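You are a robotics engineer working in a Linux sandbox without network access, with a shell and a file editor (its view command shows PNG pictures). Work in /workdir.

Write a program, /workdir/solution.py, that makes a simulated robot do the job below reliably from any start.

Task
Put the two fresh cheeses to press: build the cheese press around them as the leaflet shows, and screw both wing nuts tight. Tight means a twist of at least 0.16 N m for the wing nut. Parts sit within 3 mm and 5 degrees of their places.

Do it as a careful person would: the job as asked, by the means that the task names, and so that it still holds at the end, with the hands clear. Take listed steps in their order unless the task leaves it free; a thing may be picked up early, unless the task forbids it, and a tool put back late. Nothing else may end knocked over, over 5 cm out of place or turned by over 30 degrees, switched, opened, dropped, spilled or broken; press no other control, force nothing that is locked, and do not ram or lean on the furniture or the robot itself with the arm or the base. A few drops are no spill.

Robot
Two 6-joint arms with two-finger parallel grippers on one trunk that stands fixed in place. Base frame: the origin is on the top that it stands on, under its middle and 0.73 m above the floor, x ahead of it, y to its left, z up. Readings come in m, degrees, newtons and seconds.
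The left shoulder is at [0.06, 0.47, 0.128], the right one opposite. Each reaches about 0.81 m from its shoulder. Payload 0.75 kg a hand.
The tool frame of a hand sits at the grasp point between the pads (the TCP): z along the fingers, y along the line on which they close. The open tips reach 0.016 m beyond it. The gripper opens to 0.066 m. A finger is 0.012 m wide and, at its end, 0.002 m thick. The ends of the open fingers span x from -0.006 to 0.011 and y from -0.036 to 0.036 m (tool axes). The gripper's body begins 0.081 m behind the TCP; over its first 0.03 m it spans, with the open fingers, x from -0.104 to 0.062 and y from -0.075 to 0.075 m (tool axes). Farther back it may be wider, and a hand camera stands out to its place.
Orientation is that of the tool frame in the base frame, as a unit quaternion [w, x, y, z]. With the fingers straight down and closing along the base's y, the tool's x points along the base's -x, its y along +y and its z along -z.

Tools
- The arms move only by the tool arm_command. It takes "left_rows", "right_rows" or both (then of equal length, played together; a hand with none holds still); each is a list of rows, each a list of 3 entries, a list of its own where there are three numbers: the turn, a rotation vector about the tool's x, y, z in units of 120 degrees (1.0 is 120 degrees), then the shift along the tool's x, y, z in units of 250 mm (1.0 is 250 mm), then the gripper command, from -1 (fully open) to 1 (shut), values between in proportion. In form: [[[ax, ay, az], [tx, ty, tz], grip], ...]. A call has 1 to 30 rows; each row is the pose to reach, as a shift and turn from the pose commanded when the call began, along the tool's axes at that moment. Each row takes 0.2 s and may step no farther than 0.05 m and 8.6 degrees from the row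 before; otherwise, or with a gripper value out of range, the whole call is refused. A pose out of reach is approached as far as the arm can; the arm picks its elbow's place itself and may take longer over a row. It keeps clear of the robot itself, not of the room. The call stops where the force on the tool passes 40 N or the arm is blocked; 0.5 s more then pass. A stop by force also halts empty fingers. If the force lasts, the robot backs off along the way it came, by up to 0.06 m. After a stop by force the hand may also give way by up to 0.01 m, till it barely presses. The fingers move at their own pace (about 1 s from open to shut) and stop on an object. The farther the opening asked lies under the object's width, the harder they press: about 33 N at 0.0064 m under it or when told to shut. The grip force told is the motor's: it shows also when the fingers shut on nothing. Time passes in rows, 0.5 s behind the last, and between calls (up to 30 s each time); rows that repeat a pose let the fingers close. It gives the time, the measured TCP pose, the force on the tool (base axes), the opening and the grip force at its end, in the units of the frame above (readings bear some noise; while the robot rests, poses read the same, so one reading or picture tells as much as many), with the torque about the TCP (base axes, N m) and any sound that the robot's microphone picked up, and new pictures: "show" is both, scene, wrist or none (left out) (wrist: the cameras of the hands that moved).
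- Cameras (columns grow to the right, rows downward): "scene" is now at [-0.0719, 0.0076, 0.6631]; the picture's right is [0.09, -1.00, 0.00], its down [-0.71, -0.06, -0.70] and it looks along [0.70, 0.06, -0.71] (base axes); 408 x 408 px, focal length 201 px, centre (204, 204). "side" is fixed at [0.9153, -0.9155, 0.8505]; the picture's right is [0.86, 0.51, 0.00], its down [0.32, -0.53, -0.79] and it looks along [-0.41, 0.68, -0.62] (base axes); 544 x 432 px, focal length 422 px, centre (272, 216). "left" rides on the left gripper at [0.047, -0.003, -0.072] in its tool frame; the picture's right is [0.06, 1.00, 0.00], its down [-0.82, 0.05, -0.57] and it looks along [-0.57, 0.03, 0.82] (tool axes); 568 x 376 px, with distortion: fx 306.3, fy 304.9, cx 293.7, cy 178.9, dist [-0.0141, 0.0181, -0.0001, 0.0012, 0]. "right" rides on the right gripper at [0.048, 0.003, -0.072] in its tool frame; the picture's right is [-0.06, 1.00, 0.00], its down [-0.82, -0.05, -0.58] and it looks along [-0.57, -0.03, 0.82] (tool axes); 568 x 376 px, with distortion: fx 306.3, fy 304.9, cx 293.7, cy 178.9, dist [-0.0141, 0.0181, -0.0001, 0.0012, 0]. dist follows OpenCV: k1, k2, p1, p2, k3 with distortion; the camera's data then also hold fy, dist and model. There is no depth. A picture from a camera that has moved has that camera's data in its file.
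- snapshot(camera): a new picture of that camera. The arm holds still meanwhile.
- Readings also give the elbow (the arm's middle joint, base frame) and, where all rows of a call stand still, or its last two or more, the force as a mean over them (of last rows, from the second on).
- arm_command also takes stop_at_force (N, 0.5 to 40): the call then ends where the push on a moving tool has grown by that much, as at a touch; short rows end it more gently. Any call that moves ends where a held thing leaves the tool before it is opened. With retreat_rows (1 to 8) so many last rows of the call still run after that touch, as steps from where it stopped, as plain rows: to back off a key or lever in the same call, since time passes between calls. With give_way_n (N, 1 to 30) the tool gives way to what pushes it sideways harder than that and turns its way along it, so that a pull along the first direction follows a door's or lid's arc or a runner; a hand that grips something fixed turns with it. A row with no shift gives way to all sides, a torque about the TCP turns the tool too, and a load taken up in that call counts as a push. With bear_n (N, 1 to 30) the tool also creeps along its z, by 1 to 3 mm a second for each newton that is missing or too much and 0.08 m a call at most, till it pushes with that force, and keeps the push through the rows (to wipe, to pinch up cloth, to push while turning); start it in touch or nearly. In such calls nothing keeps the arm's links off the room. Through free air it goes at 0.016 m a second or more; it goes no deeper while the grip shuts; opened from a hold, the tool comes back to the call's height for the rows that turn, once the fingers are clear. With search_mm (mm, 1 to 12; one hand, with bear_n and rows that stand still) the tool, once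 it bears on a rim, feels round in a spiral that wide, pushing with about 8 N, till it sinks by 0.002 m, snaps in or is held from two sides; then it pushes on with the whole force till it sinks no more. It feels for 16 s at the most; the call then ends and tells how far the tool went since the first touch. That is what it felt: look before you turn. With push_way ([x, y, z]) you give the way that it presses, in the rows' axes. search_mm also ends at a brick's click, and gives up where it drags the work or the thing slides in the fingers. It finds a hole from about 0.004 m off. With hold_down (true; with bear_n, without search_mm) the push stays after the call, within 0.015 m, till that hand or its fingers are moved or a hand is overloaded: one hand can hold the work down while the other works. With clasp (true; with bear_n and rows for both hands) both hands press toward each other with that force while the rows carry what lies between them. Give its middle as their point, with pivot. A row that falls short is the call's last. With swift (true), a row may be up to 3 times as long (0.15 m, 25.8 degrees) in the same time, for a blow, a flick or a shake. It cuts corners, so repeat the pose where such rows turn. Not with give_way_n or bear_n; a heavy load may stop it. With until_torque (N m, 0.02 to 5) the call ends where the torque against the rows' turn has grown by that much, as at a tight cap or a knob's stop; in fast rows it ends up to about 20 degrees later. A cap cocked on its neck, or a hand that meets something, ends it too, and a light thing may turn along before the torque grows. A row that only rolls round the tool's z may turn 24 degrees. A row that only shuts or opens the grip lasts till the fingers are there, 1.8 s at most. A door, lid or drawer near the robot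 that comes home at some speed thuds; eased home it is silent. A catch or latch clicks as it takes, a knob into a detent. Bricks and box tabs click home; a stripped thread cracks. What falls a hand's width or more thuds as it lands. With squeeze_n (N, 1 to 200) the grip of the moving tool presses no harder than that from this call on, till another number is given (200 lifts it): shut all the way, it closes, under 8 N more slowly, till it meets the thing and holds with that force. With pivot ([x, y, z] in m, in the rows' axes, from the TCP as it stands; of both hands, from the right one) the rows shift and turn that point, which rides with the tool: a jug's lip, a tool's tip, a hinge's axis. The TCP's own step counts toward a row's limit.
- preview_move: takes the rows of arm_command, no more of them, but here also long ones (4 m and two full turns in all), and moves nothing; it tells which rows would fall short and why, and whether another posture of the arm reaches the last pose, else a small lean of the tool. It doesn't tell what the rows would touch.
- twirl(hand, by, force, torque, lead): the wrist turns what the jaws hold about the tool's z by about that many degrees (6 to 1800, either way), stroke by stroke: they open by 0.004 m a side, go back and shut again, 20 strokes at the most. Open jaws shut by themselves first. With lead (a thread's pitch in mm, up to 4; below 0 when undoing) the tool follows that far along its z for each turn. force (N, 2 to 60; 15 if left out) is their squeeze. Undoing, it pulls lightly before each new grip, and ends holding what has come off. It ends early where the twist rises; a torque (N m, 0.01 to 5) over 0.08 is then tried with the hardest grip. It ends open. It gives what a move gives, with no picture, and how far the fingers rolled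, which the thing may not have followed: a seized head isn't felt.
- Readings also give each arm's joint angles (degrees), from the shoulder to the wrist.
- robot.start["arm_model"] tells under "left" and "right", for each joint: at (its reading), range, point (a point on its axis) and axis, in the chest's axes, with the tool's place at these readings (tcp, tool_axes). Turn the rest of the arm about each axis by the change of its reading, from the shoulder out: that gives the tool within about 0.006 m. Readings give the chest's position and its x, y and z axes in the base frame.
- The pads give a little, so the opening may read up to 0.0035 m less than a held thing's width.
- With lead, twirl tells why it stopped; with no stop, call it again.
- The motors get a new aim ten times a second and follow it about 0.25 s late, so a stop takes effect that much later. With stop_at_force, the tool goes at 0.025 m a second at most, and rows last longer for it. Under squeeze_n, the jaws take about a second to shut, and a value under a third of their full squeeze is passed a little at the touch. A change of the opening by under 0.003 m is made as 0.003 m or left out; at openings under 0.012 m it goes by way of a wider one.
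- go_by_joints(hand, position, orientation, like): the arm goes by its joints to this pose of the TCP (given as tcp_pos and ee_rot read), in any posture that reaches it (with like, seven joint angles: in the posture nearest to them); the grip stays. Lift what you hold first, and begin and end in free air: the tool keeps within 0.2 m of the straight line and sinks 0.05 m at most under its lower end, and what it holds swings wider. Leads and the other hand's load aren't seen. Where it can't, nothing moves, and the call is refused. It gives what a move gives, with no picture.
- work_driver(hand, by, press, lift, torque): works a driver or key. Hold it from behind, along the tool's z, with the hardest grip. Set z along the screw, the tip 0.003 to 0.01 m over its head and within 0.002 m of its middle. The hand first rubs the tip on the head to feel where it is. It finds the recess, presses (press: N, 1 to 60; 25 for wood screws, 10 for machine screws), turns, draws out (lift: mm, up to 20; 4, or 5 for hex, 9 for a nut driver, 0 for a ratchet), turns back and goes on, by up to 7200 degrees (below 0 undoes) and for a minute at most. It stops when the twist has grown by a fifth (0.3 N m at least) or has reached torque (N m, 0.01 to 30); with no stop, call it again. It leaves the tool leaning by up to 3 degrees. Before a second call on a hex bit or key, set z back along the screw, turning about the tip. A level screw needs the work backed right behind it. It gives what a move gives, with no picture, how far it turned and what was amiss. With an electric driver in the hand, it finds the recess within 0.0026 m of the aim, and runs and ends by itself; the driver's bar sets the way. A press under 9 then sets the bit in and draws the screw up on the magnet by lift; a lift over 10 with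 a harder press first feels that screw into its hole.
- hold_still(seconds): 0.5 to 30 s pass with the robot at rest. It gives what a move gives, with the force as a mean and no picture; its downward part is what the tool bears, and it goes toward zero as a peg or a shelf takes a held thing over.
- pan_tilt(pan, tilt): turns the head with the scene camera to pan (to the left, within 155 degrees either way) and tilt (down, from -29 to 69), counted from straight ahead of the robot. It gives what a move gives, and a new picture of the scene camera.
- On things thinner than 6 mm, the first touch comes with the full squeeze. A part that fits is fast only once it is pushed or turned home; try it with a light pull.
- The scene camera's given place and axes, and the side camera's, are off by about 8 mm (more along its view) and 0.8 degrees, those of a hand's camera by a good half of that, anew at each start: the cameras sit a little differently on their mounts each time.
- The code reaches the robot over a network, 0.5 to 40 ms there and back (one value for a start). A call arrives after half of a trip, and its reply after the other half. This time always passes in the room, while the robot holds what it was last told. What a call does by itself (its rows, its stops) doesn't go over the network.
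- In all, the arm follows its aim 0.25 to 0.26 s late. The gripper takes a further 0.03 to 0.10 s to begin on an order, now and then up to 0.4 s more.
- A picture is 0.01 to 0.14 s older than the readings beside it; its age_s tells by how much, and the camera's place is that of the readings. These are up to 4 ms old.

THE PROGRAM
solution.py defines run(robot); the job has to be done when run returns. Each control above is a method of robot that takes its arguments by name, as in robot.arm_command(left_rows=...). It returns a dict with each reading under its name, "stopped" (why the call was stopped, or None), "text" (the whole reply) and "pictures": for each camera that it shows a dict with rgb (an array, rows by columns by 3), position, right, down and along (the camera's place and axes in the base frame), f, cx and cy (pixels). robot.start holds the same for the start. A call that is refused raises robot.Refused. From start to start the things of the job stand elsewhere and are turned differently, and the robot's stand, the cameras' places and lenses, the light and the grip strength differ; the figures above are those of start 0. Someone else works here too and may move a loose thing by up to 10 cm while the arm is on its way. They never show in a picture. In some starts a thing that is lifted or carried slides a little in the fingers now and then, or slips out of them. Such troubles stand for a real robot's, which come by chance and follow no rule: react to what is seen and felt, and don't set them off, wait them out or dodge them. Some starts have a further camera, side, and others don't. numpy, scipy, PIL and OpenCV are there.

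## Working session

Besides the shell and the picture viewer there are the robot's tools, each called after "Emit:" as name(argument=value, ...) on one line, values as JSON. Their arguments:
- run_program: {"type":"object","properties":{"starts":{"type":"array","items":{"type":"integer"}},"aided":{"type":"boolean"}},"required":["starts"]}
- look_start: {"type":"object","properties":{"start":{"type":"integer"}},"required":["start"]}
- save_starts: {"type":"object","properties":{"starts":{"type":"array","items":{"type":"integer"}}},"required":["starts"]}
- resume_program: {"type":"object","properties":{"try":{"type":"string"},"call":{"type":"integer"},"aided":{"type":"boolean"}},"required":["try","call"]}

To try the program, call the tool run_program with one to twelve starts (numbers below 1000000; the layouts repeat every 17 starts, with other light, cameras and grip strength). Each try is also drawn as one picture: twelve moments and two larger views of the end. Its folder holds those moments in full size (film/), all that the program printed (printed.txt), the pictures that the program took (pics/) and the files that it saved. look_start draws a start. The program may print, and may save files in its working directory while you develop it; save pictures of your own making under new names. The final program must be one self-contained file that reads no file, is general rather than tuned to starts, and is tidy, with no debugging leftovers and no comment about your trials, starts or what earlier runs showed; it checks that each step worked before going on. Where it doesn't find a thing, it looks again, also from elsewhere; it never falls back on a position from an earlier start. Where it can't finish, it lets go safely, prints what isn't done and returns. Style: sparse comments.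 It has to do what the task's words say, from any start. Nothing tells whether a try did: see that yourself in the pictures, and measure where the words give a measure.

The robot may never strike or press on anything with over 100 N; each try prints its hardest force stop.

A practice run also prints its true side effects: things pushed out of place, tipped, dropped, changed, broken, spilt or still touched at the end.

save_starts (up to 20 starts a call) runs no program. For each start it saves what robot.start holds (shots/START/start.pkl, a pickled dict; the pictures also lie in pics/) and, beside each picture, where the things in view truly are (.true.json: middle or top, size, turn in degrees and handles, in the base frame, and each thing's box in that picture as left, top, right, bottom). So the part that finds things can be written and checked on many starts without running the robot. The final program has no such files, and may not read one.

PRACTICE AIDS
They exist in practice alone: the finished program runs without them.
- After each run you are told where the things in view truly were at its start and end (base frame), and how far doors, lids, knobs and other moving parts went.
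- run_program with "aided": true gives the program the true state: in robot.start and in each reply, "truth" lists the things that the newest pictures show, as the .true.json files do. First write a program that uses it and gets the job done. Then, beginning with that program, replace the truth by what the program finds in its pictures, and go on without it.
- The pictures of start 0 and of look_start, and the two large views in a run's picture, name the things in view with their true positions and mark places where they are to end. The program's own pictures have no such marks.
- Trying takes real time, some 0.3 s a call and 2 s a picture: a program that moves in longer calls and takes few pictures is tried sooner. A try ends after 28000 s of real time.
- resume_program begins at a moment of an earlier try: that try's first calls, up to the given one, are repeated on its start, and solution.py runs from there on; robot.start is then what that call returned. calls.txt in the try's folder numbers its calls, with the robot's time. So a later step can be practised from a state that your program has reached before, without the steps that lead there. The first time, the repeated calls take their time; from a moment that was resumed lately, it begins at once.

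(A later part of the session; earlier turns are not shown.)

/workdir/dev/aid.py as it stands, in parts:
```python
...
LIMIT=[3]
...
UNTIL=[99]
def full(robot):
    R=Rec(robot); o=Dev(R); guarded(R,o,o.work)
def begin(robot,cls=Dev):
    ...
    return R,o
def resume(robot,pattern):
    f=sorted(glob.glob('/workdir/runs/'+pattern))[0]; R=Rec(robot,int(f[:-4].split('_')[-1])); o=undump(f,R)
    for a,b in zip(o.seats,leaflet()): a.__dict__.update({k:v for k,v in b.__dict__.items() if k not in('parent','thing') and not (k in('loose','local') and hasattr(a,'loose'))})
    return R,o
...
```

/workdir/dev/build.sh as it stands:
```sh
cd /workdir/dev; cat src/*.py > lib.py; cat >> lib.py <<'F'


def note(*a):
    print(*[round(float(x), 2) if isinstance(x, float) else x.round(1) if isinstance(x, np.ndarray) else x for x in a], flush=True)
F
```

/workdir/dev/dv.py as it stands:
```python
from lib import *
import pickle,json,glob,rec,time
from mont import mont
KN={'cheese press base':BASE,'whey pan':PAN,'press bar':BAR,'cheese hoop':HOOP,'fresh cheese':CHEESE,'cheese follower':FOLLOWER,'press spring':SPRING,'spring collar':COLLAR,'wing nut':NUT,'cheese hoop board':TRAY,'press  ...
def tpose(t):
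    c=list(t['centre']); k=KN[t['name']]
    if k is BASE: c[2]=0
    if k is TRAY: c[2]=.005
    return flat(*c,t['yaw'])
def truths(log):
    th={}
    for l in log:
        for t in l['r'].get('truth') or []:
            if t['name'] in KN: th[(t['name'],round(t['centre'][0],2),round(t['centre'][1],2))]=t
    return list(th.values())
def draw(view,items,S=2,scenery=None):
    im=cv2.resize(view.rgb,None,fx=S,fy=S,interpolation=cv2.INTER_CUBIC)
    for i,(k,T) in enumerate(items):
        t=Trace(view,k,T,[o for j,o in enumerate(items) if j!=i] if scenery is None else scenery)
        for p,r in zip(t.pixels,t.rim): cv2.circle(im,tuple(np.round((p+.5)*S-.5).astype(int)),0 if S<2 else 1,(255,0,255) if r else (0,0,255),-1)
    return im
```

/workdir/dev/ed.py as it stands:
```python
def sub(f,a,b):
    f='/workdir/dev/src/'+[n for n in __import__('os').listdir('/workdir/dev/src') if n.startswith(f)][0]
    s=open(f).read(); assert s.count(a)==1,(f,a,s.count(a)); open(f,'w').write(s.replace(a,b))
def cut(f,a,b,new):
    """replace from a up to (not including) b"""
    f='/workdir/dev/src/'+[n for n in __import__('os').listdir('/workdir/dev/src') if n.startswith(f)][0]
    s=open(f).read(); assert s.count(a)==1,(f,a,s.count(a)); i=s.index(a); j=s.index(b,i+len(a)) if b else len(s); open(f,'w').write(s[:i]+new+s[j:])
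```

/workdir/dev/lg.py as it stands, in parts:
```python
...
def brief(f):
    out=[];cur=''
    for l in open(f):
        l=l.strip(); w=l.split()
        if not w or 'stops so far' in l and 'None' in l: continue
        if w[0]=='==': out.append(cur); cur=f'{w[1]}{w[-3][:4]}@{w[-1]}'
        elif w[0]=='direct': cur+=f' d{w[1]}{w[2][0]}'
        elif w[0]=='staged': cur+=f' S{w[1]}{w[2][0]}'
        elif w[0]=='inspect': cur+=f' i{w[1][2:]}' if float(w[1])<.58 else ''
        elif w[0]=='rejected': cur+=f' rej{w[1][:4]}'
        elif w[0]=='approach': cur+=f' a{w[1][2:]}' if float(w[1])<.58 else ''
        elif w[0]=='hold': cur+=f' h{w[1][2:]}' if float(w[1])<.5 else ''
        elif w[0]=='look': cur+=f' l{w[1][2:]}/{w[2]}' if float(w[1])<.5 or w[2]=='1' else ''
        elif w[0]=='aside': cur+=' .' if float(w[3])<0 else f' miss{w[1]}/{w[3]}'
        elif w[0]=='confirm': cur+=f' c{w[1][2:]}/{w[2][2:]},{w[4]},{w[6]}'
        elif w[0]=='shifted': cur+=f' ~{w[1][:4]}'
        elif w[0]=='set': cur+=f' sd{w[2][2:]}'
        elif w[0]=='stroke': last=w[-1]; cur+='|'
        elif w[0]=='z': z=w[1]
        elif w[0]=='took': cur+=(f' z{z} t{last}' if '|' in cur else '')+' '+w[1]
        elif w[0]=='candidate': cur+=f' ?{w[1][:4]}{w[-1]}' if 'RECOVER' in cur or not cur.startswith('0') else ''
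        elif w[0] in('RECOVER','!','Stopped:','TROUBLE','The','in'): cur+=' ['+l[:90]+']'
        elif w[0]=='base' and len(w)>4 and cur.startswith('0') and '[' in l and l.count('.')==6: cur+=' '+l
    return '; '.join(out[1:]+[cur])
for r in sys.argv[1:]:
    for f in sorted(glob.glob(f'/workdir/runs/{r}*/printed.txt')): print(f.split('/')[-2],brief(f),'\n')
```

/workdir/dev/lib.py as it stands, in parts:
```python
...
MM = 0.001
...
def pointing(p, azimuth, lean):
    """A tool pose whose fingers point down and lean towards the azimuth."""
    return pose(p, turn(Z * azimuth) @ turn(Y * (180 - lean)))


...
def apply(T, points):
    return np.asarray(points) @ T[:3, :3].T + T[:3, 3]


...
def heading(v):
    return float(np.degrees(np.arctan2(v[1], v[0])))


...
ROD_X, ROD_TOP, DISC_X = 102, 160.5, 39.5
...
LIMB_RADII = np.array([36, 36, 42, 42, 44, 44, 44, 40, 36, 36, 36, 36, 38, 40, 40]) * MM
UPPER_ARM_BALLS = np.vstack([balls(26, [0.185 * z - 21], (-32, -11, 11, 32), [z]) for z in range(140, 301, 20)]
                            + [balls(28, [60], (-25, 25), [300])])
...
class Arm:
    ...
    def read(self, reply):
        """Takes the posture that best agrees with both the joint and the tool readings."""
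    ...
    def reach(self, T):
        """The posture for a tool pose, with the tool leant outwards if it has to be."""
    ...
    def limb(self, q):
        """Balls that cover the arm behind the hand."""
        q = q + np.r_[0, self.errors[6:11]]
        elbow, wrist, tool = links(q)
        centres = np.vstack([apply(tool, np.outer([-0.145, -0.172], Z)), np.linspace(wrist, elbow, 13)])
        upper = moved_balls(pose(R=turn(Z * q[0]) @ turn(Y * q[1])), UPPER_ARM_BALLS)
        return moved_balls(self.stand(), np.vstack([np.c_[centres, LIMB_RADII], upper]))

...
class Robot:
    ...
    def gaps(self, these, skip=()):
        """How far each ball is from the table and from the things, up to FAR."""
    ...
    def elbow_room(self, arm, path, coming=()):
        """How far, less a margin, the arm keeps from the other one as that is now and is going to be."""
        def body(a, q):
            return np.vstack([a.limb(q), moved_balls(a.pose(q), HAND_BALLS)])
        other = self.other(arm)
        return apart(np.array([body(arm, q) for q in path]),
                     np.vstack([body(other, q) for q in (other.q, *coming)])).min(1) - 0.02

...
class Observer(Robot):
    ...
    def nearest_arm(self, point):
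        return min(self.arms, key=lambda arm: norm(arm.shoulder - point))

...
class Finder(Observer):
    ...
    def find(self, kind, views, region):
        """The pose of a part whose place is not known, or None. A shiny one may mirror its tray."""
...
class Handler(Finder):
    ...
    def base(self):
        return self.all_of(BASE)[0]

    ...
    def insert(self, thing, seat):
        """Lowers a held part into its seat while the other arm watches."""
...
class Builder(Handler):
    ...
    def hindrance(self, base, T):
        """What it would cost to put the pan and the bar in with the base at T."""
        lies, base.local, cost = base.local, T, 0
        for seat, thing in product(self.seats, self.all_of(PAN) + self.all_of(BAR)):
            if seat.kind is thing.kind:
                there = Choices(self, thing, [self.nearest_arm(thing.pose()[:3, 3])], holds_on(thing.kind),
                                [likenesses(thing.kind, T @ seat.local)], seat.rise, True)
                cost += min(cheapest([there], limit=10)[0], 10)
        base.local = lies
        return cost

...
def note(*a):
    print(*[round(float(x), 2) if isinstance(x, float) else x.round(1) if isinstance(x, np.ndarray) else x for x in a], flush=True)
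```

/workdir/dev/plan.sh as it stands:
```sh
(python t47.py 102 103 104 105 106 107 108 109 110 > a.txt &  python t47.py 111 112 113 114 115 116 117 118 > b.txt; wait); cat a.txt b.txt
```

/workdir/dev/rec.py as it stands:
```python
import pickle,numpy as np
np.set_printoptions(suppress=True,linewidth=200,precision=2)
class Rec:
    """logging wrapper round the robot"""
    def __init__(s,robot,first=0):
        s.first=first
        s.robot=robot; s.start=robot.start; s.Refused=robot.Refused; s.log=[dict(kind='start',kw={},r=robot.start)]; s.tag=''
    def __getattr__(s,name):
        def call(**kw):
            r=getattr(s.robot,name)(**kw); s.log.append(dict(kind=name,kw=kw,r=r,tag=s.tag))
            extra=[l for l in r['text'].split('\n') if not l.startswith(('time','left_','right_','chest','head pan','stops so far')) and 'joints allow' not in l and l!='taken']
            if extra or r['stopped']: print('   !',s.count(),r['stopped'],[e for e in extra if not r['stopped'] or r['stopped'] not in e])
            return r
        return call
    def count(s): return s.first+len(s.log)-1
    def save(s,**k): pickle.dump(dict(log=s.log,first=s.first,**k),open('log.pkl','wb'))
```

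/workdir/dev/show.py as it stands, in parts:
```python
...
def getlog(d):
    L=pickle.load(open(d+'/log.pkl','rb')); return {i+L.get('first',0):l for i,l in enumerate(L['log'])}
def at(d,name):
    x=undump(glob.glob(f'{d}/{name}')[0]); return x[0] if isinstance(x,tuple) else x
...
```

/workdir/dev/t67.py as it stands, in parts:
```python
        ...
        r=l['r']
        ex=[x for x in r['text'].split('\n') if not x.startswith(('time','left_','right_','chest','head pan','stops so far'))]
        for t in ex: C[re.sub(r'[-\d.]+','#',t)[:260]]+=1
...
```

```bash
cd /workdir/dev; cat > e45.py <<'E'
from ed import *
sub('d_','0.185 * z - 21','0.185 * z - 25')
sub('j_','''        """What it would cost to put the pan and the bar in with the base at T."""
        lies, base.local, cost = base.local, T, 0
''','''        """What it would cost to get at the rods, and to put the pan and the bar in, with the base at T."""
        lies, base.local, cost = base.local, T, 0
        for top in apply(T, MM * np.array([(x, 0, ROD_TOP) for x in (-ROD_X, ROD_X)])):
            arm = self.nearest_arm(top)
            q = arm.reach(pointing(top, heading(top - arm.shoulder), 0))
            cost += max(0.015 - self.gaps(arm.limb(q)).min(), 0) / MM
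''')
E
python e45.py; bash build.sh; export OMP_NUM_THREADS=1 OPENBLAS_NUM_THREADS=1; sed -n 26,40p t47.py; time bash plan.sh
```

```text
                txt+=f' {log[-1][1]:.1f}{arm.side[0]}{gi or ""}'
                T0=t.pose()
                if straight: break
                t.parent=arm; t.local=inv(G); arm.grip=grip; q=arm.q; arm.q=arm.solve(T0@G); T1=o.staging(t,s); arm.q=q; t.parent=None; t.local=T1
            except Trouble as e: txt+=f' FAIL{(T0[:3,3]*1000).round()}t{angle(T0[:3,2],Z):.0f} {e}'; break
        o.put(t,s.parent.thing,s.pose(),doubt(1,1,1,1)); s.thing=t; out.append(txt)
    print('|'.join(out),'%.0fs'%(time.time()-t0),flush=True)
102 [380.  80.] 80 lift 30/16|pan 2.2r|oop 2.9l|oop 2.9l|ese 0.6l|ese 0.3l|wer 0.3l|wer 0.1l|bar 4.3r 3.1r|ing 1.8r 0.5l|ing 1.3r|lar 3.3r 0.8l|lar 1.1r|nut 3.1r|nut 2.8r 11s
103 [370.  50.] 90 lift 30/15|pan 1.3r|oop 1.7l|oop 1.3l|ese 2.3l|ese 0.9l|wer 1.4l|wer 0.3l|bar 5.3r 2.2r|ing 3.7r|ing 0.6r|lar 4.5r|lar 0.8r|nut 2.6r|nut 3.0r 5s
104 [360. -20.] 90 lift 30/15|pan 0.7r|oop 4.4l|oop 1.4l|ese 1.2l|ese 0.6l|wer 0.9l|wer 0.4l|bar 0.8r|ing 1.7r|ing 2.6r|lar 2.2r|lar 0.6r|nut 2.3r|nut 0.2r 1s
105 [390.  20.] 90 lift 50/17|pan 1.2r|oop 0.8l|oop 0.7l|ese 1.8l|ese 0.9l|wer 0.8l|wer 0.3l|bar 2.0r|ing 2.8r|ing 0.6r|lar 3.1r|lar 1.0r|nut 2.5r|nut 1.1r 1s
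106 [390. -20.] 90 lift 30/11|pan 0.8r|oop 2.8l|oop 4.2l|ese 1.3l|ese 1.4l|wer 1.1l|wer 1.0l|bar 1.0r|ing 1.9r|ing 2.3r|lar 2.4r|lar 0.9r|nut 3.2r|nut 8.1r4 5.2r2 6s
107 [380. -30.] 85 lift 30/16|pan 0.8r|oop 1.7l|oop 1.8l|ese 1.5l|ese 1.4l|wer 1.2l|wer 1.1l|bar 0.8r|ing 1.7r|ing 0.9r|lar 2.3r|lar 0.5r|nut 3.1r|nut 4.5r 2.3r 6s
108 [390.  40.] 90 lift 30/13|pan 1.3r|oop 1.7l|oop 0.6l|ese 0.8l|ese 0.5l|wer 0.6l|wer 0.3l|bar 2.3r|ing 5.2r1|ing 1.0r|lar 2.9r 1.1l|lar 1.6r|nut 6.6r1 2.7r|nut 1.0r 11s
109 [400.  20.] 90 lift 30/10|pan 1.2r|oop 1.7l|oop 3.1l|ese 1.5l|ese 0.5l|wer 1.4l|wer 0.4l|bar 2.2r|ing 2.8r|ing 1.0r|lar 3.5r|lar 1.3r|nut 3.1r|nut 10.0r4 7.0r2 13s
110 [400.  20.] 90 lift 30/12|pan 1.3r|oop 1.8l|oop 4.3l|ese 1.1l|ese 0.5l|wer 1.6l|wer 0.4l|bar 2.6r|ing 5.3r1|ing 1.0r|lar 3.2r 1.0l|lar 0.7r|nut 2.6r|nut 9.3r2 0.4r 9s
111 [410.  30.] 95 lift 30/12|pan 1.5r|oop 1.8l|oop 0.7l|ese 1.0l|ese 1.9l|wer 0.8l|wer 0.3l|bar 2.8r|ing 5.4r1|ing 1.0r|lar 3.5r 0.9l|lar 0.8r|nut 10.8r3 5.3r2|nut 6.7r 8s
112 [380. -60.] 90 lift 30/25|pan 0.8r|oop 2.4l|oop 2.2l|ese 1.7l|ese 1.4l|wer 1.7l|wer 1.3l|bar 0.7r|ing 2.0r|ing 0.8r|lar 2.3r|lar 1.0r|nut 1.9r|nut 1.0r 1s
113 [370. -40.] 90 lift 30/19|pan 0.6r|oop 1.6l|oop 1.6l|ese 1.6l|ese 1.4l|wer 1.3l|wer 0.9l|bar 0.8r|ing 1.7r|ing 2.1r|lar 2.1r|lar 1.5r|nut 1.6r|nut 4.3r 2.4r 7s
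114 [350.  -0.] 85 lift 30/15|pan 0.6r1|oop 0.5l|oop 1.0l|ese 1.0l|ese 0.4l|wer 0.7l|wer 0.3l|bar 0.8r|ing 1.9r|ing 0.4r|lar 2.5r|lar 0.6r|nut 4.0r 2.6r|nut 4.4r 7s
115 [400. -30.] 95 lift 50/15|pan 0.8r|oop 1.8l|oop 2.2l|ese 2.1l|ese 1.5l|wer 1.6l|wer 1.0l|bar 1.1r|ing 1.8r|ing 0.3r|lar 2.4r|lar 1.1r|nut 13.1r4 9.8r2|nut 2.3r 11s
116 [380.  60.] 85 lift 30/17|pan 1.4r|oop 0.5l|oop 1.8l|ese 1.0l|ese 0.3l|wer 0.6l|wer 0.2l|bar 3.5r|ing 2.3r 0.6l|ing 0.8r|lar 2.8r|lar 0.8r|nut 6.9r2|nut 11.0r3 7.7r2 17s
117 [380. -40.] 90 lift 30/14|pan 0.6r|oop 4.7l 1.8l|oop 2.1l 0.8l|ese 2.1l|ese 1.4l|wer 2.0l|wer 1.1l|bar 0.8r|ing 1.6r|ing 0.6r|lar 2.1r|lar 1.0r|nut 2.3r|nut 3.1r 9s
118 [420.  20.] 90 lift 30/15|pan 1.2r|oop 1.9l|oop 1.2l|ese 1.5l|ese 1.1l|wer 1.1l|wer 1.0l|bar 3.1r|ing 3.3r|ing 2.5r|lar 4.5r|lar 1.3r|nut 7.8r3 5.3r2|nut 15.6r2 5.0r2 10s
real	1m20.738s
user	2m32.066s
sys	0m0.948s
```

```bash
cd /workdir/dev; python - <<'E'
s=open('aid.py').read()
s=s.replace('''def full(robot):
''','''def quiet():
    import sys
    sys.stdout=open('notes.txt','w',buffering=1)
def full(robot):
    quiet()
''').replace('''def resume(robot,pattern):
''','''def resume(robot,pattern):
    quiet()
''')
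open('aid.py','w').write(s)
s=open('lg.py').read()
s=s.replace("/printed.txt","/notes.txt").replace("elif w[0]=='look': cur+=f' l{w[1][2:]}/{w[2]}' if float(w[1])<.5 or w[2]=='1' else ''","elif w[0]=='verify': cur+=f' V{w[1]}/{w[2]}'")
open('lg.py','w').write(s)
E
cat > make.sh <<'E'
cd /workdir/dev; cat src/*.py | grep -v '^ *note(' | cat -s > /tmp/sol.py
python - <<'F'
import re,ast
s=open('/tmp/sol.py').read()
s=re.sub(r'\n+(?=(class |def |# -----))',r'\n\n\n',s)
s=re.sub(r'(# -{20,}[^\n]*)\n+(?=\S)',lambda m:m.group(1)+'\n\n',s)
ast.parse(s); open('/workdir/dev/final.py','w').write(s.rstrip()+'\n')
F
wc final.py
E
bash make.sh; cat > /workdir/solution.py <<'E'
import sys; sys.path.insert(0,'/workdir/dev')
from aid import *
def run(robot): LIMIT[0]=10; full(robot)
E
```

```text
  2114  12870 102860 final.py
```

Emit:
run_program(starts=[128,130,135,123,129,133], aided=true)

```text
start 128: the program ran to its end; ended at 182 s after 50 calls; force stops 0; side effects: cp tray is still touched; picture: runs/044_start128/film.png
truly, at the start (base frame, m): cheese press base middle [0.467, 0.076, 0.08], turned 79.0 degrees; whey pan middle [0.434, -0.349, 0.019], turned -90.0 degrees; press bar middle [0.53, -0.174, 0.019], turned -177.0 degrees; cheese hoop middle [0.54, 0.493, 0.03], turned -67.0 degrees; fresh cheese middle [0.499, 0.276, 0.025], turned -114.0 degrees; cheese follower middle [0.418, 0.346, 0.028], turned 31.0 degrees; press spring middle [0.64, -0.38, 0.015], turned -15.0 degrees; spring collar middle [0.655, -0.289, 0.015], turned 93.0 degrees; cheese hoop middle [0.654, 0.431, 0.034], turned 52.0 degrees; fresh cheese middle [0.669, 0.328, 0.025], turned 79.0 degrees; cheese follower middle [0.423, 0.453, 0.028], turned 136.0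 degrees; press spring middle [0.596, -0.306, 0.025], turned -166.0 degrees; spring collar middle [0.517, -0.371, 0.015], turned -91.0 degrees; wing nut middle [0.613, -0.221, 0.018], turned 8.0 degrees; wing nut middle [0.459, -0.123, 0.008], turned -120.0 degrees; leaflet middle [0.243, -0.079, 0.133], turned 93.0 degrees
truly, at the end (base frame, m): cheese press base middle [0.405, 0.029, 0.08], turned 95.0 degrees; whey pan middle [0.402, 0.032, 0.053], turned -84.0 degrees; press bar middle [0.53, -0.174, 0.019], turned -177.0 degrees; cheese hoop middle [0.54, 0.493, 0.03], turned -67.0 degrees; fresh cheese middle [0.499, 0.276, 0.025], turned -114.0 degrees; cheese follower middle [0.418, 0.346, 0.028], turned 31.0 degrees; press spring middle [0.64, -0.38, 0.015], turned -15.0 degrees; spring collar middle [0.655, -0.289, 0.015], turned 93.0 degrees; cheese hoop middle [0.654, 0.431, 0.034], turned 52.0 degrees; fresh cheese middle [0.669, 0.328, 0.025], turned 79.0 degrees; cheese follower middle [0.423, 0.453, 0.028], turned 136.0 degrees; press spring middle [0.596, -0.306, 0.025], turned -166.0 degrees; spring collar middle [0.517, -0.371, 0.015], turned -91.0 degrees; wing nut middle [0.611, -0.222, 0.018], turned 8.0 degrees; wing nut middle [0.459, -0.123, 0.008], turned -120.0 degrees; leaflet middle [0.243, -0.079, 0.133], turned 93.0 degrees

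start 130: the program ran to its end; ended at 337 s after 127 calls; force stops 0; side effects: none; picture: runs/044_start130/film.png
truly, at the start (base frame, m): cheese press base middle [0.494, -0.031, 0.08], turned 174.0 degrees; whey pan middle [0.47, -0.395, 0.019], turned -180.0 degrees; press bar middle [0.521, -0.238, 0.019], turned -17.0 degrees; cheese hoop middle [0.646, 0.196, 0.034], turned 128.0 degrees; fresh cheese middle [0.516, 0.207, 0.025], turned 137.0 degrees; cheese follower middle [0.44, 0.153, 0.028], turned 167.0 degrees; press spring middle [0.639, -0.314, 0.025], turned -145.0 degrees; spring collar middle [0.616, -0.484, 0.005], turned -43.0 degrees; cheese hoop middle [0.626, 0.35, 0.034], turned -5.0 degrees; fresh cheese middle [0.399, 0.35, 0.025], turned -180.0 degrees; cheese follower middle [0.355, 0.273, 0.024], turned -1.0 degrees; press spring middle [0.465, -0.495, 0.009], turned 0.0 degrees; spring collar middle [0.39, -0.316, 0.015], turned 119.0 degrees; wing nut middle [0.626, -0.397, 0.018], turned 135.0 degrees; wing nut middle [0.593, -0.338, 0.021], turned 90.0 degrees; leaflet middle [0.179, -0.071, 0.133], turned 90.0 degrees
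truly, at the end (base frame, m): cheese press base middle [0.494, -0.031, 0.08], turned 174.0 degrees; whey pan middle [0.47, -0.395, 0.019], turned -180.0 degrees; press bar middle [0.521, -0.238, 0.019], turned -17.0 degrees; cheese hoop middle [0.646, 0.196, 0.034], turned 128.0 degrees; fresh cheese middle [0.516, 0.207, 0.025], turned 137.0 degrees; cheese follower middle [0.44, 0.153, 0.028], turned 167.0 degrees; press spring middle [0.639, -0.314, 0.025], turned -145.0 degrees; spring collar middle [0.616, -0.484, 0.005], turned -43.0 degrees; cheese hoop middle [0.626, 0.35, 0.034], turned -5.0 degrees; fresh cheese middle [0.399, 0.35, 0.025], turned -180.0 degrees; cheese follower middle [0.355, 0.273, 0.024], turned -1.0 degrees; press spring middle [0.465, -0.495, 0.009], turned 0.0 degrees; spring collar middle [0.39, -0.316, 0.015], turned 119.0 degrees; wing nut middle [0.626, -0.397, 0.018], turned 135.0 degrees; wing nut middle [0.593, -0.338, 0.021], turned 90.0 degrees; press bar board middle [0.525, -0.35, 0.009], turned 90.0 degrees

start 135: the program ran to its end; ended at 179 s after 48 calls; force stops 0; side effects: cp tray is still touched; picture: runs/044_start135/film.png
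truly, at the start (base frame, m): cheese press base middle [0.484, 0.079, 0.08], turned 5.0 degrees; whey pan middle [0.462, -0.39, 0.017], turned 108.0 degrees; press bar middle [0.525, -0.17, 0.019], turned -180.0 degrees; cheese hoop middle [0.62, 0.487, 0.03], turned -73.0 degrees; fresh cheese middle [0.501, 0.253, 0.025], turned -131.0 degrees; cheese follower middle [0.419, 0.329, 0.028], turned -154.0 degrees; press spring middle [0.599, -0.401, 0.01], turned -2.0 degrees; spring collar middle [0.645, -0.29, 0.015], turned 90.0 degrees; cheese hoop middle [0.59, 0.389, 0.034], turned -178.0 degrees; fresh cheese middle [0.502, 0.444, 0.025], turned 86.0 degrees; cheese follower middle [0.4, 0.455, 0.028], turned 98.0 degrees; press spring middle [0.582, -0.298, 0.025], turned -113.0 degrees; spring collar middle [0.655, -0.357, 0.015], turned -124.0 degrees; wing nut middle [0.667, -0.249, 0.017], turned 171.0 degrees; wing nut middle [0.533, -0.216, 0.018], turned 173.0 degrees; leaflet middle [0.198, -0.06, 0.133], turned 79.0 degrees
truly, at the end (base frame, m): cheese press base middle [0.411, 0.025, 0.08], turned 77.0 degrees; whey pan middle [0.408, 0.026, 0.052], turned -103.0 degrees; press bar middle [0.525, -0.17, 0.019], turned -180.0 degrees; cheese hoop middle [0.62, 0.487, 0.03], turned -73.0 degrees; fresh cheese middle [0.501, 0.253, 0.025], turned -131.0 degrees; cheese follower middle [0.419, 0.329, 0.028], turned -154.0 degrees; press spring middle [0.599, -0.401, 0.01], turned -2.0 degrees; spring collar middle [0.645, -0.29, 0.015], turned 90.0 degrees; cheese hoop middle [0.59, 0.389, 0.034], turned -178.0 degrees; fresh cheese middle [0.502, 0.444, 0.025], turned 86.0 degrees; cheese follower middle [0.4, 0.455, 0.028], turned 98.0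 degrees; press spring middle [0.582, -0.298, 0.025], turned -113.0 degrees; spring collar middle [0.655, -0.357, 0.015], turned -124.0 degrees; wing nut middle [0.667, -0.249, 0.017], turned 171.0 degrees; wing nut middle [0.533, -0.216, 0.018], turned 173.0 degrees; leaflet middle [0.196, -0.061, 0.133], turned 79.0 degrees

start 123: the program ran to its end; ended at 178 s after 48 calls; force stops 0; side effects: cp tray is still touched; picture: runs/044_start123/film.png
truly, at the start (base frame, m): cheese press base middle [0.431, -0.056, 0.08], turned 114.0 degrees; whey pan middle [0.451, -0.408, 0.019], turned -173.0 degrees; press bar middle [0.49, -0.277, 0.019], turned -173.0 degrees; cheese hoop middle [0.641, 0.121, 0.032], turned -159.0 degrees; fresh cheese middle [0.548, 0.187, 0.025], turned -144.0 degrees; cheese follower middle [0.427, 0.2, 0.028], turned 90.0 degrees; press spring middle [0.63, -0.431, 0.025], turned 97.0 degrees; spring collar middle [0.624, -0.381, 0.015], turned 97.0 degrees; cheese hoop middle [0.68, 0.357, 0.03], turned 114.0 degrees; fresh cheese middle [0.533, 0.365, 0.025], turned -134.0 degrees; cheese follower middle [0.474, 0.276, 0.028], turned 154.0 degrees; press spring middle [0.53, -0.496, 0.009], turned 10.0 degrees; spring collar middle [0.573, -0.387, 0.015], turned 97.0 degrees; wing nut middle [0.592, -0.482, 0.008], turned 58.0 degrees; wing nut middle [0.566, -0.336, 0.021], turned 97.0 degrees; leaflet middle [0.183, 0.002, 0.133], turned 97.0 degrees
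truly, at the end (base frame, m): cheese press base middle [0.388, -0.019, 0.08], turned 90.0 degrees; whey pan middle [0.386, -0.02, 0.051], turned 90.0 degrees; press bar middle [0.49, -0.277, 0.019], turned -173.0 degrees; cheese hoop middle [0.641, 0.121, 0.032], turned -159.0 degrees; fresh cheese middle [0.548, 0.187, 0.025], turned -144.0 degrees; cheese follower middle [0.427, 0.2, 0.028], turned 90.0 degrees; press spring middle [0.63, -0.431, 0.025], turned 97.0 degrees; spring collar middle [0.624, -0.381, 0.015], turned 97.0 degrees; cheese hoop middle [0.68, 0.357, 0.03], turned 114.0 degrees; fresh cheese middle [0.533, 0.365, 0.025], turned -134.0 degrees; cheese follower middle [0.474, 0.276, 0.028], turned 154.0 degrees; press spring middle [0.53, -0.496, 0.009], turned 10.0 degrees; spring collar middle [0.573, -0.387, 0.015], turned 97.0 degrees; wing nut middle [0.592, -0.482, 0.008], turned 58.0 degrees; wing nut middle [0.566, -0.336, 0.021], turned 97.0 degrees; leaflet middle [0.183, 0.002, 0.133], turned 97.0 degrees

start 129: the program ran to its end; ended at 175 s after 46 calls; force stops 0; side effects: cp tray is still touched; picture: runs/044_start129/film.png
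truly, at the start (base frame, m): cheese press base middle [0.49, -0.049, 0.08], turned -24.0 degrees; whey pan middle [0.381, -0.398, 0.019], turned 95.0 degrees; press bar middle [0.509, -0.275, 0.019], turned -177.0 degrees; cheese hoop middle [0.616, 0.388, 0.03], turned -2.0 degrees; fresh cheese middle [0.428, 0.114, 0.021], turned -122.0 degrees; cheese follower middle [0.51, 0.23, 0.028], turned 150.0 degrees; press spring middle [0.657, -0.459, 0.025], turned 91.0 degrees; spring collar middle [0.614, -0.477, 0.011], turned -126.0 degrees; cheese hoop middle [0.663, 0.21, 0.034], turned -55.0 degrees; fresh cheese middle [0.357, 0.329, 0.02], turned -99.0 degrees; cheese follower middle [0.483, 0.364, 0.028], turned 19.0 degrees; press spring middle [0.548, -0.47, 0.025], turned 86.0 degrees; spring collar middle [0.583, -0.417, 0.015], turned -67.0 degrees; wing nut middle [0.632, -0.337, 0.021], turned 93.0 degrees; wing nut middle [0.58, -0.339, 0.021], turned 93.0 degrees; leaflet middle [0.193, -0.141, 0.133], turned 94.0 degrees
truly, at the end (base frame, m): cheese press base middle [0.375, -0.058, 0.08], turned -89.0 degrees; whey pan middle [0.376, -0.056, 0.055], turned 91.0 degrees; press bar middle [0.509, -0.275, 0.019], turned -177.0 degrees; cheese hoop middle [0.616, 0.388, 0.03], turned -2.0 degrees; fresh cheese middle [0.428, 0.114, 0.021], turned -122.0 degrees; cheese follower middle [0.51, 0.23, 0.028], turned 150.0 degrees; press spring middle [0.657, -0.459, 0.025], turned 91.0 degrees; spring collar middle [0.614, -0.477, 0.011], turned -126.0 degrees; cheese hoop middle [0.663, 0.21, 0.034], turned -55.0 degrees; fresh cheese middle [0.357, 0.329, 0.02], turned -99.0 degrees; cheese follower middle [0.483, 0.364, 0.028], turned 19.0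 degrees; press spring middle [0.548, -0.47, 0.025], turned 86.0 degrees; spring collar middle [0.583, -0.417, 0.015], turned -67.0 degrees; wing nut middle [0.632, -0.337, 0.021], turned 93.0 degrees; wing nut middle [0.58, -0.339, 0.021], turned 93.0 degrees; leaflet middle [0.193, -0.141, 0.133], turned 94.0 degrees

start 133: the program ran to its end; ended at 190 s after 51 calls; force stops 0; side effects: cp tray is still touched; picture: runs/044_start133/film.png
truly, at the start (base frame, m): cheese press base middle [0.492, 0.06, 0.08], turned 27.0 degrees; whey pan middle [0.47, -0.295, 0.019], turned 180.0 degrees; press bar middle [0.445, -0.137, 0.019], turned 161.0 degrees; cheese hoop middle [0.62, 0.287, 0.034], turned 86.0 degrees; fresh cheese middle [0.517, 0.314, 0.025], turned -71.0 degrees; cheese follower middle [0.413, 0.332, 0.028], turned -108.0 degrees; press spring middle [0.645, -0.34, 0.025], turned 90.0 degrees; spring collar middle [0.528, -0.378, 0.011], turned -134.0 degrees; cheese hoop middle [0.679, 0.399, 0.034], turned -24.0 degrees; fresh cheese middle [0.508, 0.46, 0.025], turned -73.0 degrees; cheese follower middle [0.374, 0.425, 0.026], turned 116.0 degrees; press spring middle [0.603, -0.315, 0.025], turned -125.0 degrees; spring collar middle [0.416, -0.377, 0.011], turned 167.0 degrees; wing nut middle [0.593, -0.378, 0.009], turned -111.0 degrees; wing nut middle [0.597, -0.218, 0.018], turned -4.0 degrees; leaflet middle [0.192, 0.106, 0.133], turned 87.0 degrees
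truly, at the end (base frame, m): cheese press base middle [0.385, 0.058, 0.08], turned 82.0 degrees; whey pan middle [0.384, 0.061, 0.053], turned -99.0 degrees; press bar middle [0.445, -0.137, 0.019], turned 161.0 degrees; cheese hoop middle [0.62, 0.287, 0.034], turned 86.0 degrees; fresh cheese middle [0.517, 0.314, 0.025], turned -71.0 degrees; cheese follower middle [0.413, 0.332, 0.028], turned -108.0 degrees; press spring middle [0.645, -0.34, 0.025], turned 90.0 degrees; spring collar middle [0.528, -0.378, 0.011], turned -134.0 degrees; cheese hoop middle [0.679, 0.399, 0.034], turned -24.0 degrees; fresh cheese middle [0.508, 0.46, 0.025], turned -73.0 degrees; cheese follower middle [0.374, 0.425, 0.026], turned 116.0 degrees; press spring middle [0.603, -0.315, 0.025], turned -124.0 degrees; spring collar middle [0.416, -0.377, 0.011], turned 167.0 degrees; wing nut middle [0.593, -0.378, 0.009], turned -111.0 degrees; wing nut middle [0.597, -0.218, 0.018], turned -4.0 degrees; leaflet middle [0.192, 0.106, 0.133], turned 87.0 degrees
```

```bash
cd /workdir/dev; tail -12 /workdir/runs/044_start128/notes.txt | cut -c1-200; python lg.py 044 | cut -c1-1500; grep -c . /workdir/runs/044_start130/notes.txt; sed -n 20,50p /workdir/runs/044_start130/notes.txt | cut -c1-150
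```

```text
^^^^^^^
  File "/workdir/dev/lib.py", line 958, in slide
    return self.follow({arm: [arm.reach(P) for P in between(arm.pose(), T)]}, pace, **options)
           ~~~~~~~~~~~^^^^^^^^^^^^^^^^^^^^^^^^^^^^^^^^^^^^^^^^^^^^^^^^^^^^^^^^^^^^^^^^^^^^^^^^
  File "/workdir/dev/lib.py", line 947, in follow
    reply = self.send({arm: arm.aims(np.array([np.interp(at, along, q) for q in path.T]).T, free)
                            ~~~~~~~~^^^^^^^^^^^^^^^^^^^^^^^^^^^^^^^^^^^^^^^^^^^^^^^^^^^^^^^^^^^^^
  File "/workdir/dev/lib.py", line 504, in aims
    return aims + aims[-1:] + [middle] * rest
                              ~~~~~~~~~^~~~~~
TypeError: can't multiply sequence by non-int of type 'numpy.bool'

044_start123 0base@2 231s; 0base@20 base [-1.9  1.1  0.3 -0.  -0.  -0. ] 62s; 1pan@37 d0.84r [TROUBLE can't multiply sequence by non-int of type 'numpy.bool'] 

044_start128 0base@2 250s; 0base@20 base [-2.8 -0.4  0.3 -0.  -0.1  0.1] 59s; 1pan@38 d2.41r [TROUBLE can't multiply sequence by non-int of type 'numpy.bool'] 

044_start129 0base@2 237s; 0base@20 base [-0.1  2.3  0.2 -0.1 -0.2  0.7] 61s; 1pan@36 d0.72r [TROUBLE can't multiply sequence by non-int of type 'numpy.bool'] 

044_start130 0base@2 256s; 0base@20 [! 24 None ['left hand out of reach, approached as far as the arm can: row 3 (row 3: the ar] [RECOVER an arm could not follow]; 0base@32 [! 36 None ['left hand out of reach, approached as far as the arm can: row 15 (row 15: the ] [RECOVER an arm could not follow] [! 43 None ['right hand out of reach, approached as far as the arm can: row 7 (row 7: the a] [RECOVER an arm could not follow]; 0base@48 [RECOVER an arm has not arrived]; 0base@55 ~pres ~pres [RECOVER no way is free]; 0base@71 ~pres [! 76 None ['left hand out of reach, approached as far as the arm can: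 row 3 (row 3: the ar] [RECOVER an arm could not follow]; 0base@84 [RECOVER no way is free]; 0base@107 [! 111 None ['left hand out of reach, approached as far as the arm can: row 16 (row 16: the] [RECOVER an arm could not follow] [! 114 None ['left hand out of reach, approached as far as the arm can: row 1 (row 1: the a] [RECOVER an arm could not follow] [! 118 None ['right hand out of reach, approached as far as the arm can: row 1 (row 1: the ] [RECOVER an arm could not follow] [! 121 None ['right hand out of reach, approached as far as the arm can: row 1 (row 1: the ] [Stopped: dev limit: an arm could not follow. Not done: place a press base, place a whey pa] [! 124 None ['right hand out of reach, approached as far as the arm can: row 1 (row 1: the ] 

044_start133 0base@2 237s; 0base@20 base [-4.  -1.1  0.2 -0.1 -0.1  1.8] 60s; 1pan@37 d1.41r ~whey [TROUBLE can't multiply sequence by non-int of type 'numpy.bool'] 

044_start135 0base@2 271s; 0base@20 base [ 6.2 -4.3  0.3  0.  -0.1 -3.5] 60s; 1pan@37 d1.29r [TROUBLE can't multiply sequence by non-int of type 'numpy.bool'] 

88
   inspect 0.74 1 [ 0.1 -0.1 -0.1 -0.   0.   0. ]
   rod left 1.88
   rod right 5.74
   goal [360. -30.   0.] 90.0
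   approach 0.79 [-0.  0. -0.  0. -0. -0.]
   ! 24 None ['left hand out of reach, approached as far as the arm can: row 3 (row 3: the arm would meet the other arm; short by 0.011 m and 0.0 degr
dev/lib.py", line 937, in send call 24
   RECOVER an arm could not follow
== 0 press base call 32
   inspect 0.73 1 [ 0.  0.  0. -0.  0.  0.]
   rod left 2.4
   rod right 6.91
   goal [360. -30.   0.] 90.0
   ! 36 None ['left hand out of reach, approached as far as the arm can: row 15 (row 15: the arm would meet the other arm; short by 0.006 m and 0.0 de
dev/lib.py", line 937, in send call 36
   RECOVER an arm could not follow
   ! 43 None ['right hand out of reach, approached as far as the arm can: row 7 (row 7: the arm would meet the other arm; short by 0.01 m and 0.0 degr
dev/lib.py", line 937, in send call 43
   RECOVER an arm could not follow
== 0 press base call 48
v/lib.py", line 952, in follow call 50
   RECOVER an arm has not arrived
== 0 press base call 55
   inspect 0.74 1 [0. 0. 0. 0. 0. 0.]
   rod left 9.19
   rod right 7.06
   goal [360. -30.   0.] 90.0
      shifted press base [53.5 61.8 61.4] [ 1.1  5.  -0.5  0.4  0.6 -0.2]
   approach 0.73 [ 1.6  5.2 -1.8  0.6  0.5 -1. ]
      shifted press base [54.7 55.8 74.8] [-5.2 -2.5  0.1  1.4 -1.6  6.3]
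   approach 0.74 [-3.7  2.6 -1.3  2.1 -1.2  5.6]
```

```bash
cd /workdir/dev; export OMP_NUM_THREADS=1 OPENBLAS_NUM_THREADS=1; python - <<'E'
from show import *
d='/workdir/runs/044_start130'; log=getlog(d); o=at(d,'state_0_20*')
for i in list(range(21,56)):
    l=log[i]; r=l['r']
    for a in o.arms: a.read(r)
    ex=[x[x.find('(row'):][:90] if 'out of' in x else x[:100] for x in r['text'].split('\n') if not x.startswith(('time','left_','right_','chest','head pan','stops so far')) and 'joints allow' not in x and x!='taken']
    print(i,l['kind'][:5],[k[0] for k in l['kw'] if 'rows' in k] or l['kw'].get('hand'),o.left.q.round().astype(int),o.right.q.round().astype(int),'room %.0f'%(o.elbow_room(o.left,[o.left.q])[0]/MM+20),ex or '')
E
```

```text
21 arm_c ['r'] [  0 -15 100   0  90   0] [ 65  31  79 -30  63  80] room 369 
22 arm_c ['l'] [  0 -15 100   0  90   0] [ 65  31  79 -30  63  79] room 369 
23 arm_c ['l'] [-54  21  73  -2  57   8] [ 65  31  79 -30  63  80] room -20 
24 arm_c ['l'] [-54  22  73  -2  56   9] [ 64  31  79 -29  63  79] room -20 ['(row 3: the arm would meet the other arm; short by 0.011 m and 0.0 degrees)']
25 arm_c ['l'] [-54  22  73  -2  56   9] [ 64  31  79 -29  63  80] room -20 
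26 arm_c ['l'] [-54  18  73  -3  59   9] [ 65  31  79 -29  63  79] room -17 
27 arm_c ['l'] [-55  18  66  -3  65   8] [ 65  31  79 -29  63  79] room -7 
28 go_by left [-55  18  66  -3  65   8] [ 65  31  79 -29  63  79] room -6 
29 arm_c ['r'] [-55  18  66  -3  65   8] [ 65  31  79 -29  63  79] room -6 
30 arm_c ['r'] [-55  18  66  -3  65   8] [ 66  28  79 -29  66  79] room -21 
31 arm_c ['r'] [-54  17  66  -3  64   8] [ 66  26  65 -26  82  70] room 1 
32 go_by right [-54  17  66  -3  65   8] [ 66  26  65 -25  82  70] room 1 
33 arm_c ['l'] [  0 -15 100   0  90   0] [ 66  26  66 -25  82  70] room 336 
34 arm_c ['r'] [  0 -15 100   0  90   0] [ 65  31  80 -30  62  79] room 375 
35 arm_c ['l'] [  0 -15 100   0  90   0] [ 65  31  80 -30  63  79] room 374 
36 arm_c ['l'] [-59  22  70  17  65 -33] [ 64  31  80 -30  63  79] room -14 ['(row 15: the arm would meet the other arm; short by 0.006 m and 0.0 degrees)']
37 arm_c ['l'] [-59  22  70  17  65 -33] [ 64  31  80 -30  63  79] room -14 
38 arm_c ['l'] [-60  19  68  17  68 -33] [ 65  31  80 -30  63  80] room -9 
39 arm_c ['l'] [-61  19  64  16  71 -33] [ 65  31  80 -30  63  80] room 3 
40 go_by left [-61  19  64  16  72 -32] [ 65  31  80 -30  63  80] room 4 
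41 arm_c ['r'] [-61  19  64  16  72 -32] [ 65  31  80 -30  63  80] room 4 
42 arm_c ['r'] [-61  19  64  16  72 -32] [ 66  28  79 -29  66  79] room -14 
43 arm_c ['r'] [-60  18  64  16  72 -32] [ 66  26  73 -27  74  75] room -9 ['(row 7: the arm would meet the other arm; short by 0.01 m and 0.0 degrees)']
44 go_by left [-60  18  64  16  72 -32] [ 66  26  72 -27  74  74] room -8 
45 arm_c ['r'] [-60  18  64  16  72 -32] [ 66  26  72 -27  74  74] room -7 
46 arm_c ['r'] [-60  18  64  16  72 -32] [ 68  22  69 -26  79  73] room -22 
47 arm_c ['r'] [-60  15  63  16  71 -33] [ 68  24  56 -25  91  66] room -23 
48 hold_ None [-60  15  63  16  71 -33] [ 68  24  56 -25  91  66] room -23 
49 arm_c ['l'] [  0 -15 100   0  90   0] [ 68  23  54 -25  90  66] room 335 
50 arm_c ['r'] [  0 -15 100   0  90   0] [ 64  29  75 -30  62  80] room 346 
51 go_by left [  0 -16 100   0  90   0] [ 64  29  75 -30  62  80] room 347 
52 arm_c ['r'] [  0 -16 100   0  90   0] [ 64  29  75 -30  62  80] room 347 
53 arm_c ['r'] [  0 -16 100   0  90   0] [ 65  24  72 -31  65  80] room 329 
54 arm_c ['r'] [  0 -16 100   0  90   0] [ 65  23  48 -28  82  69] room 335 
55 go_by right [  0 -16 100   0  90   0] [ 65  23  48 -28  82  69] room 336 
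```

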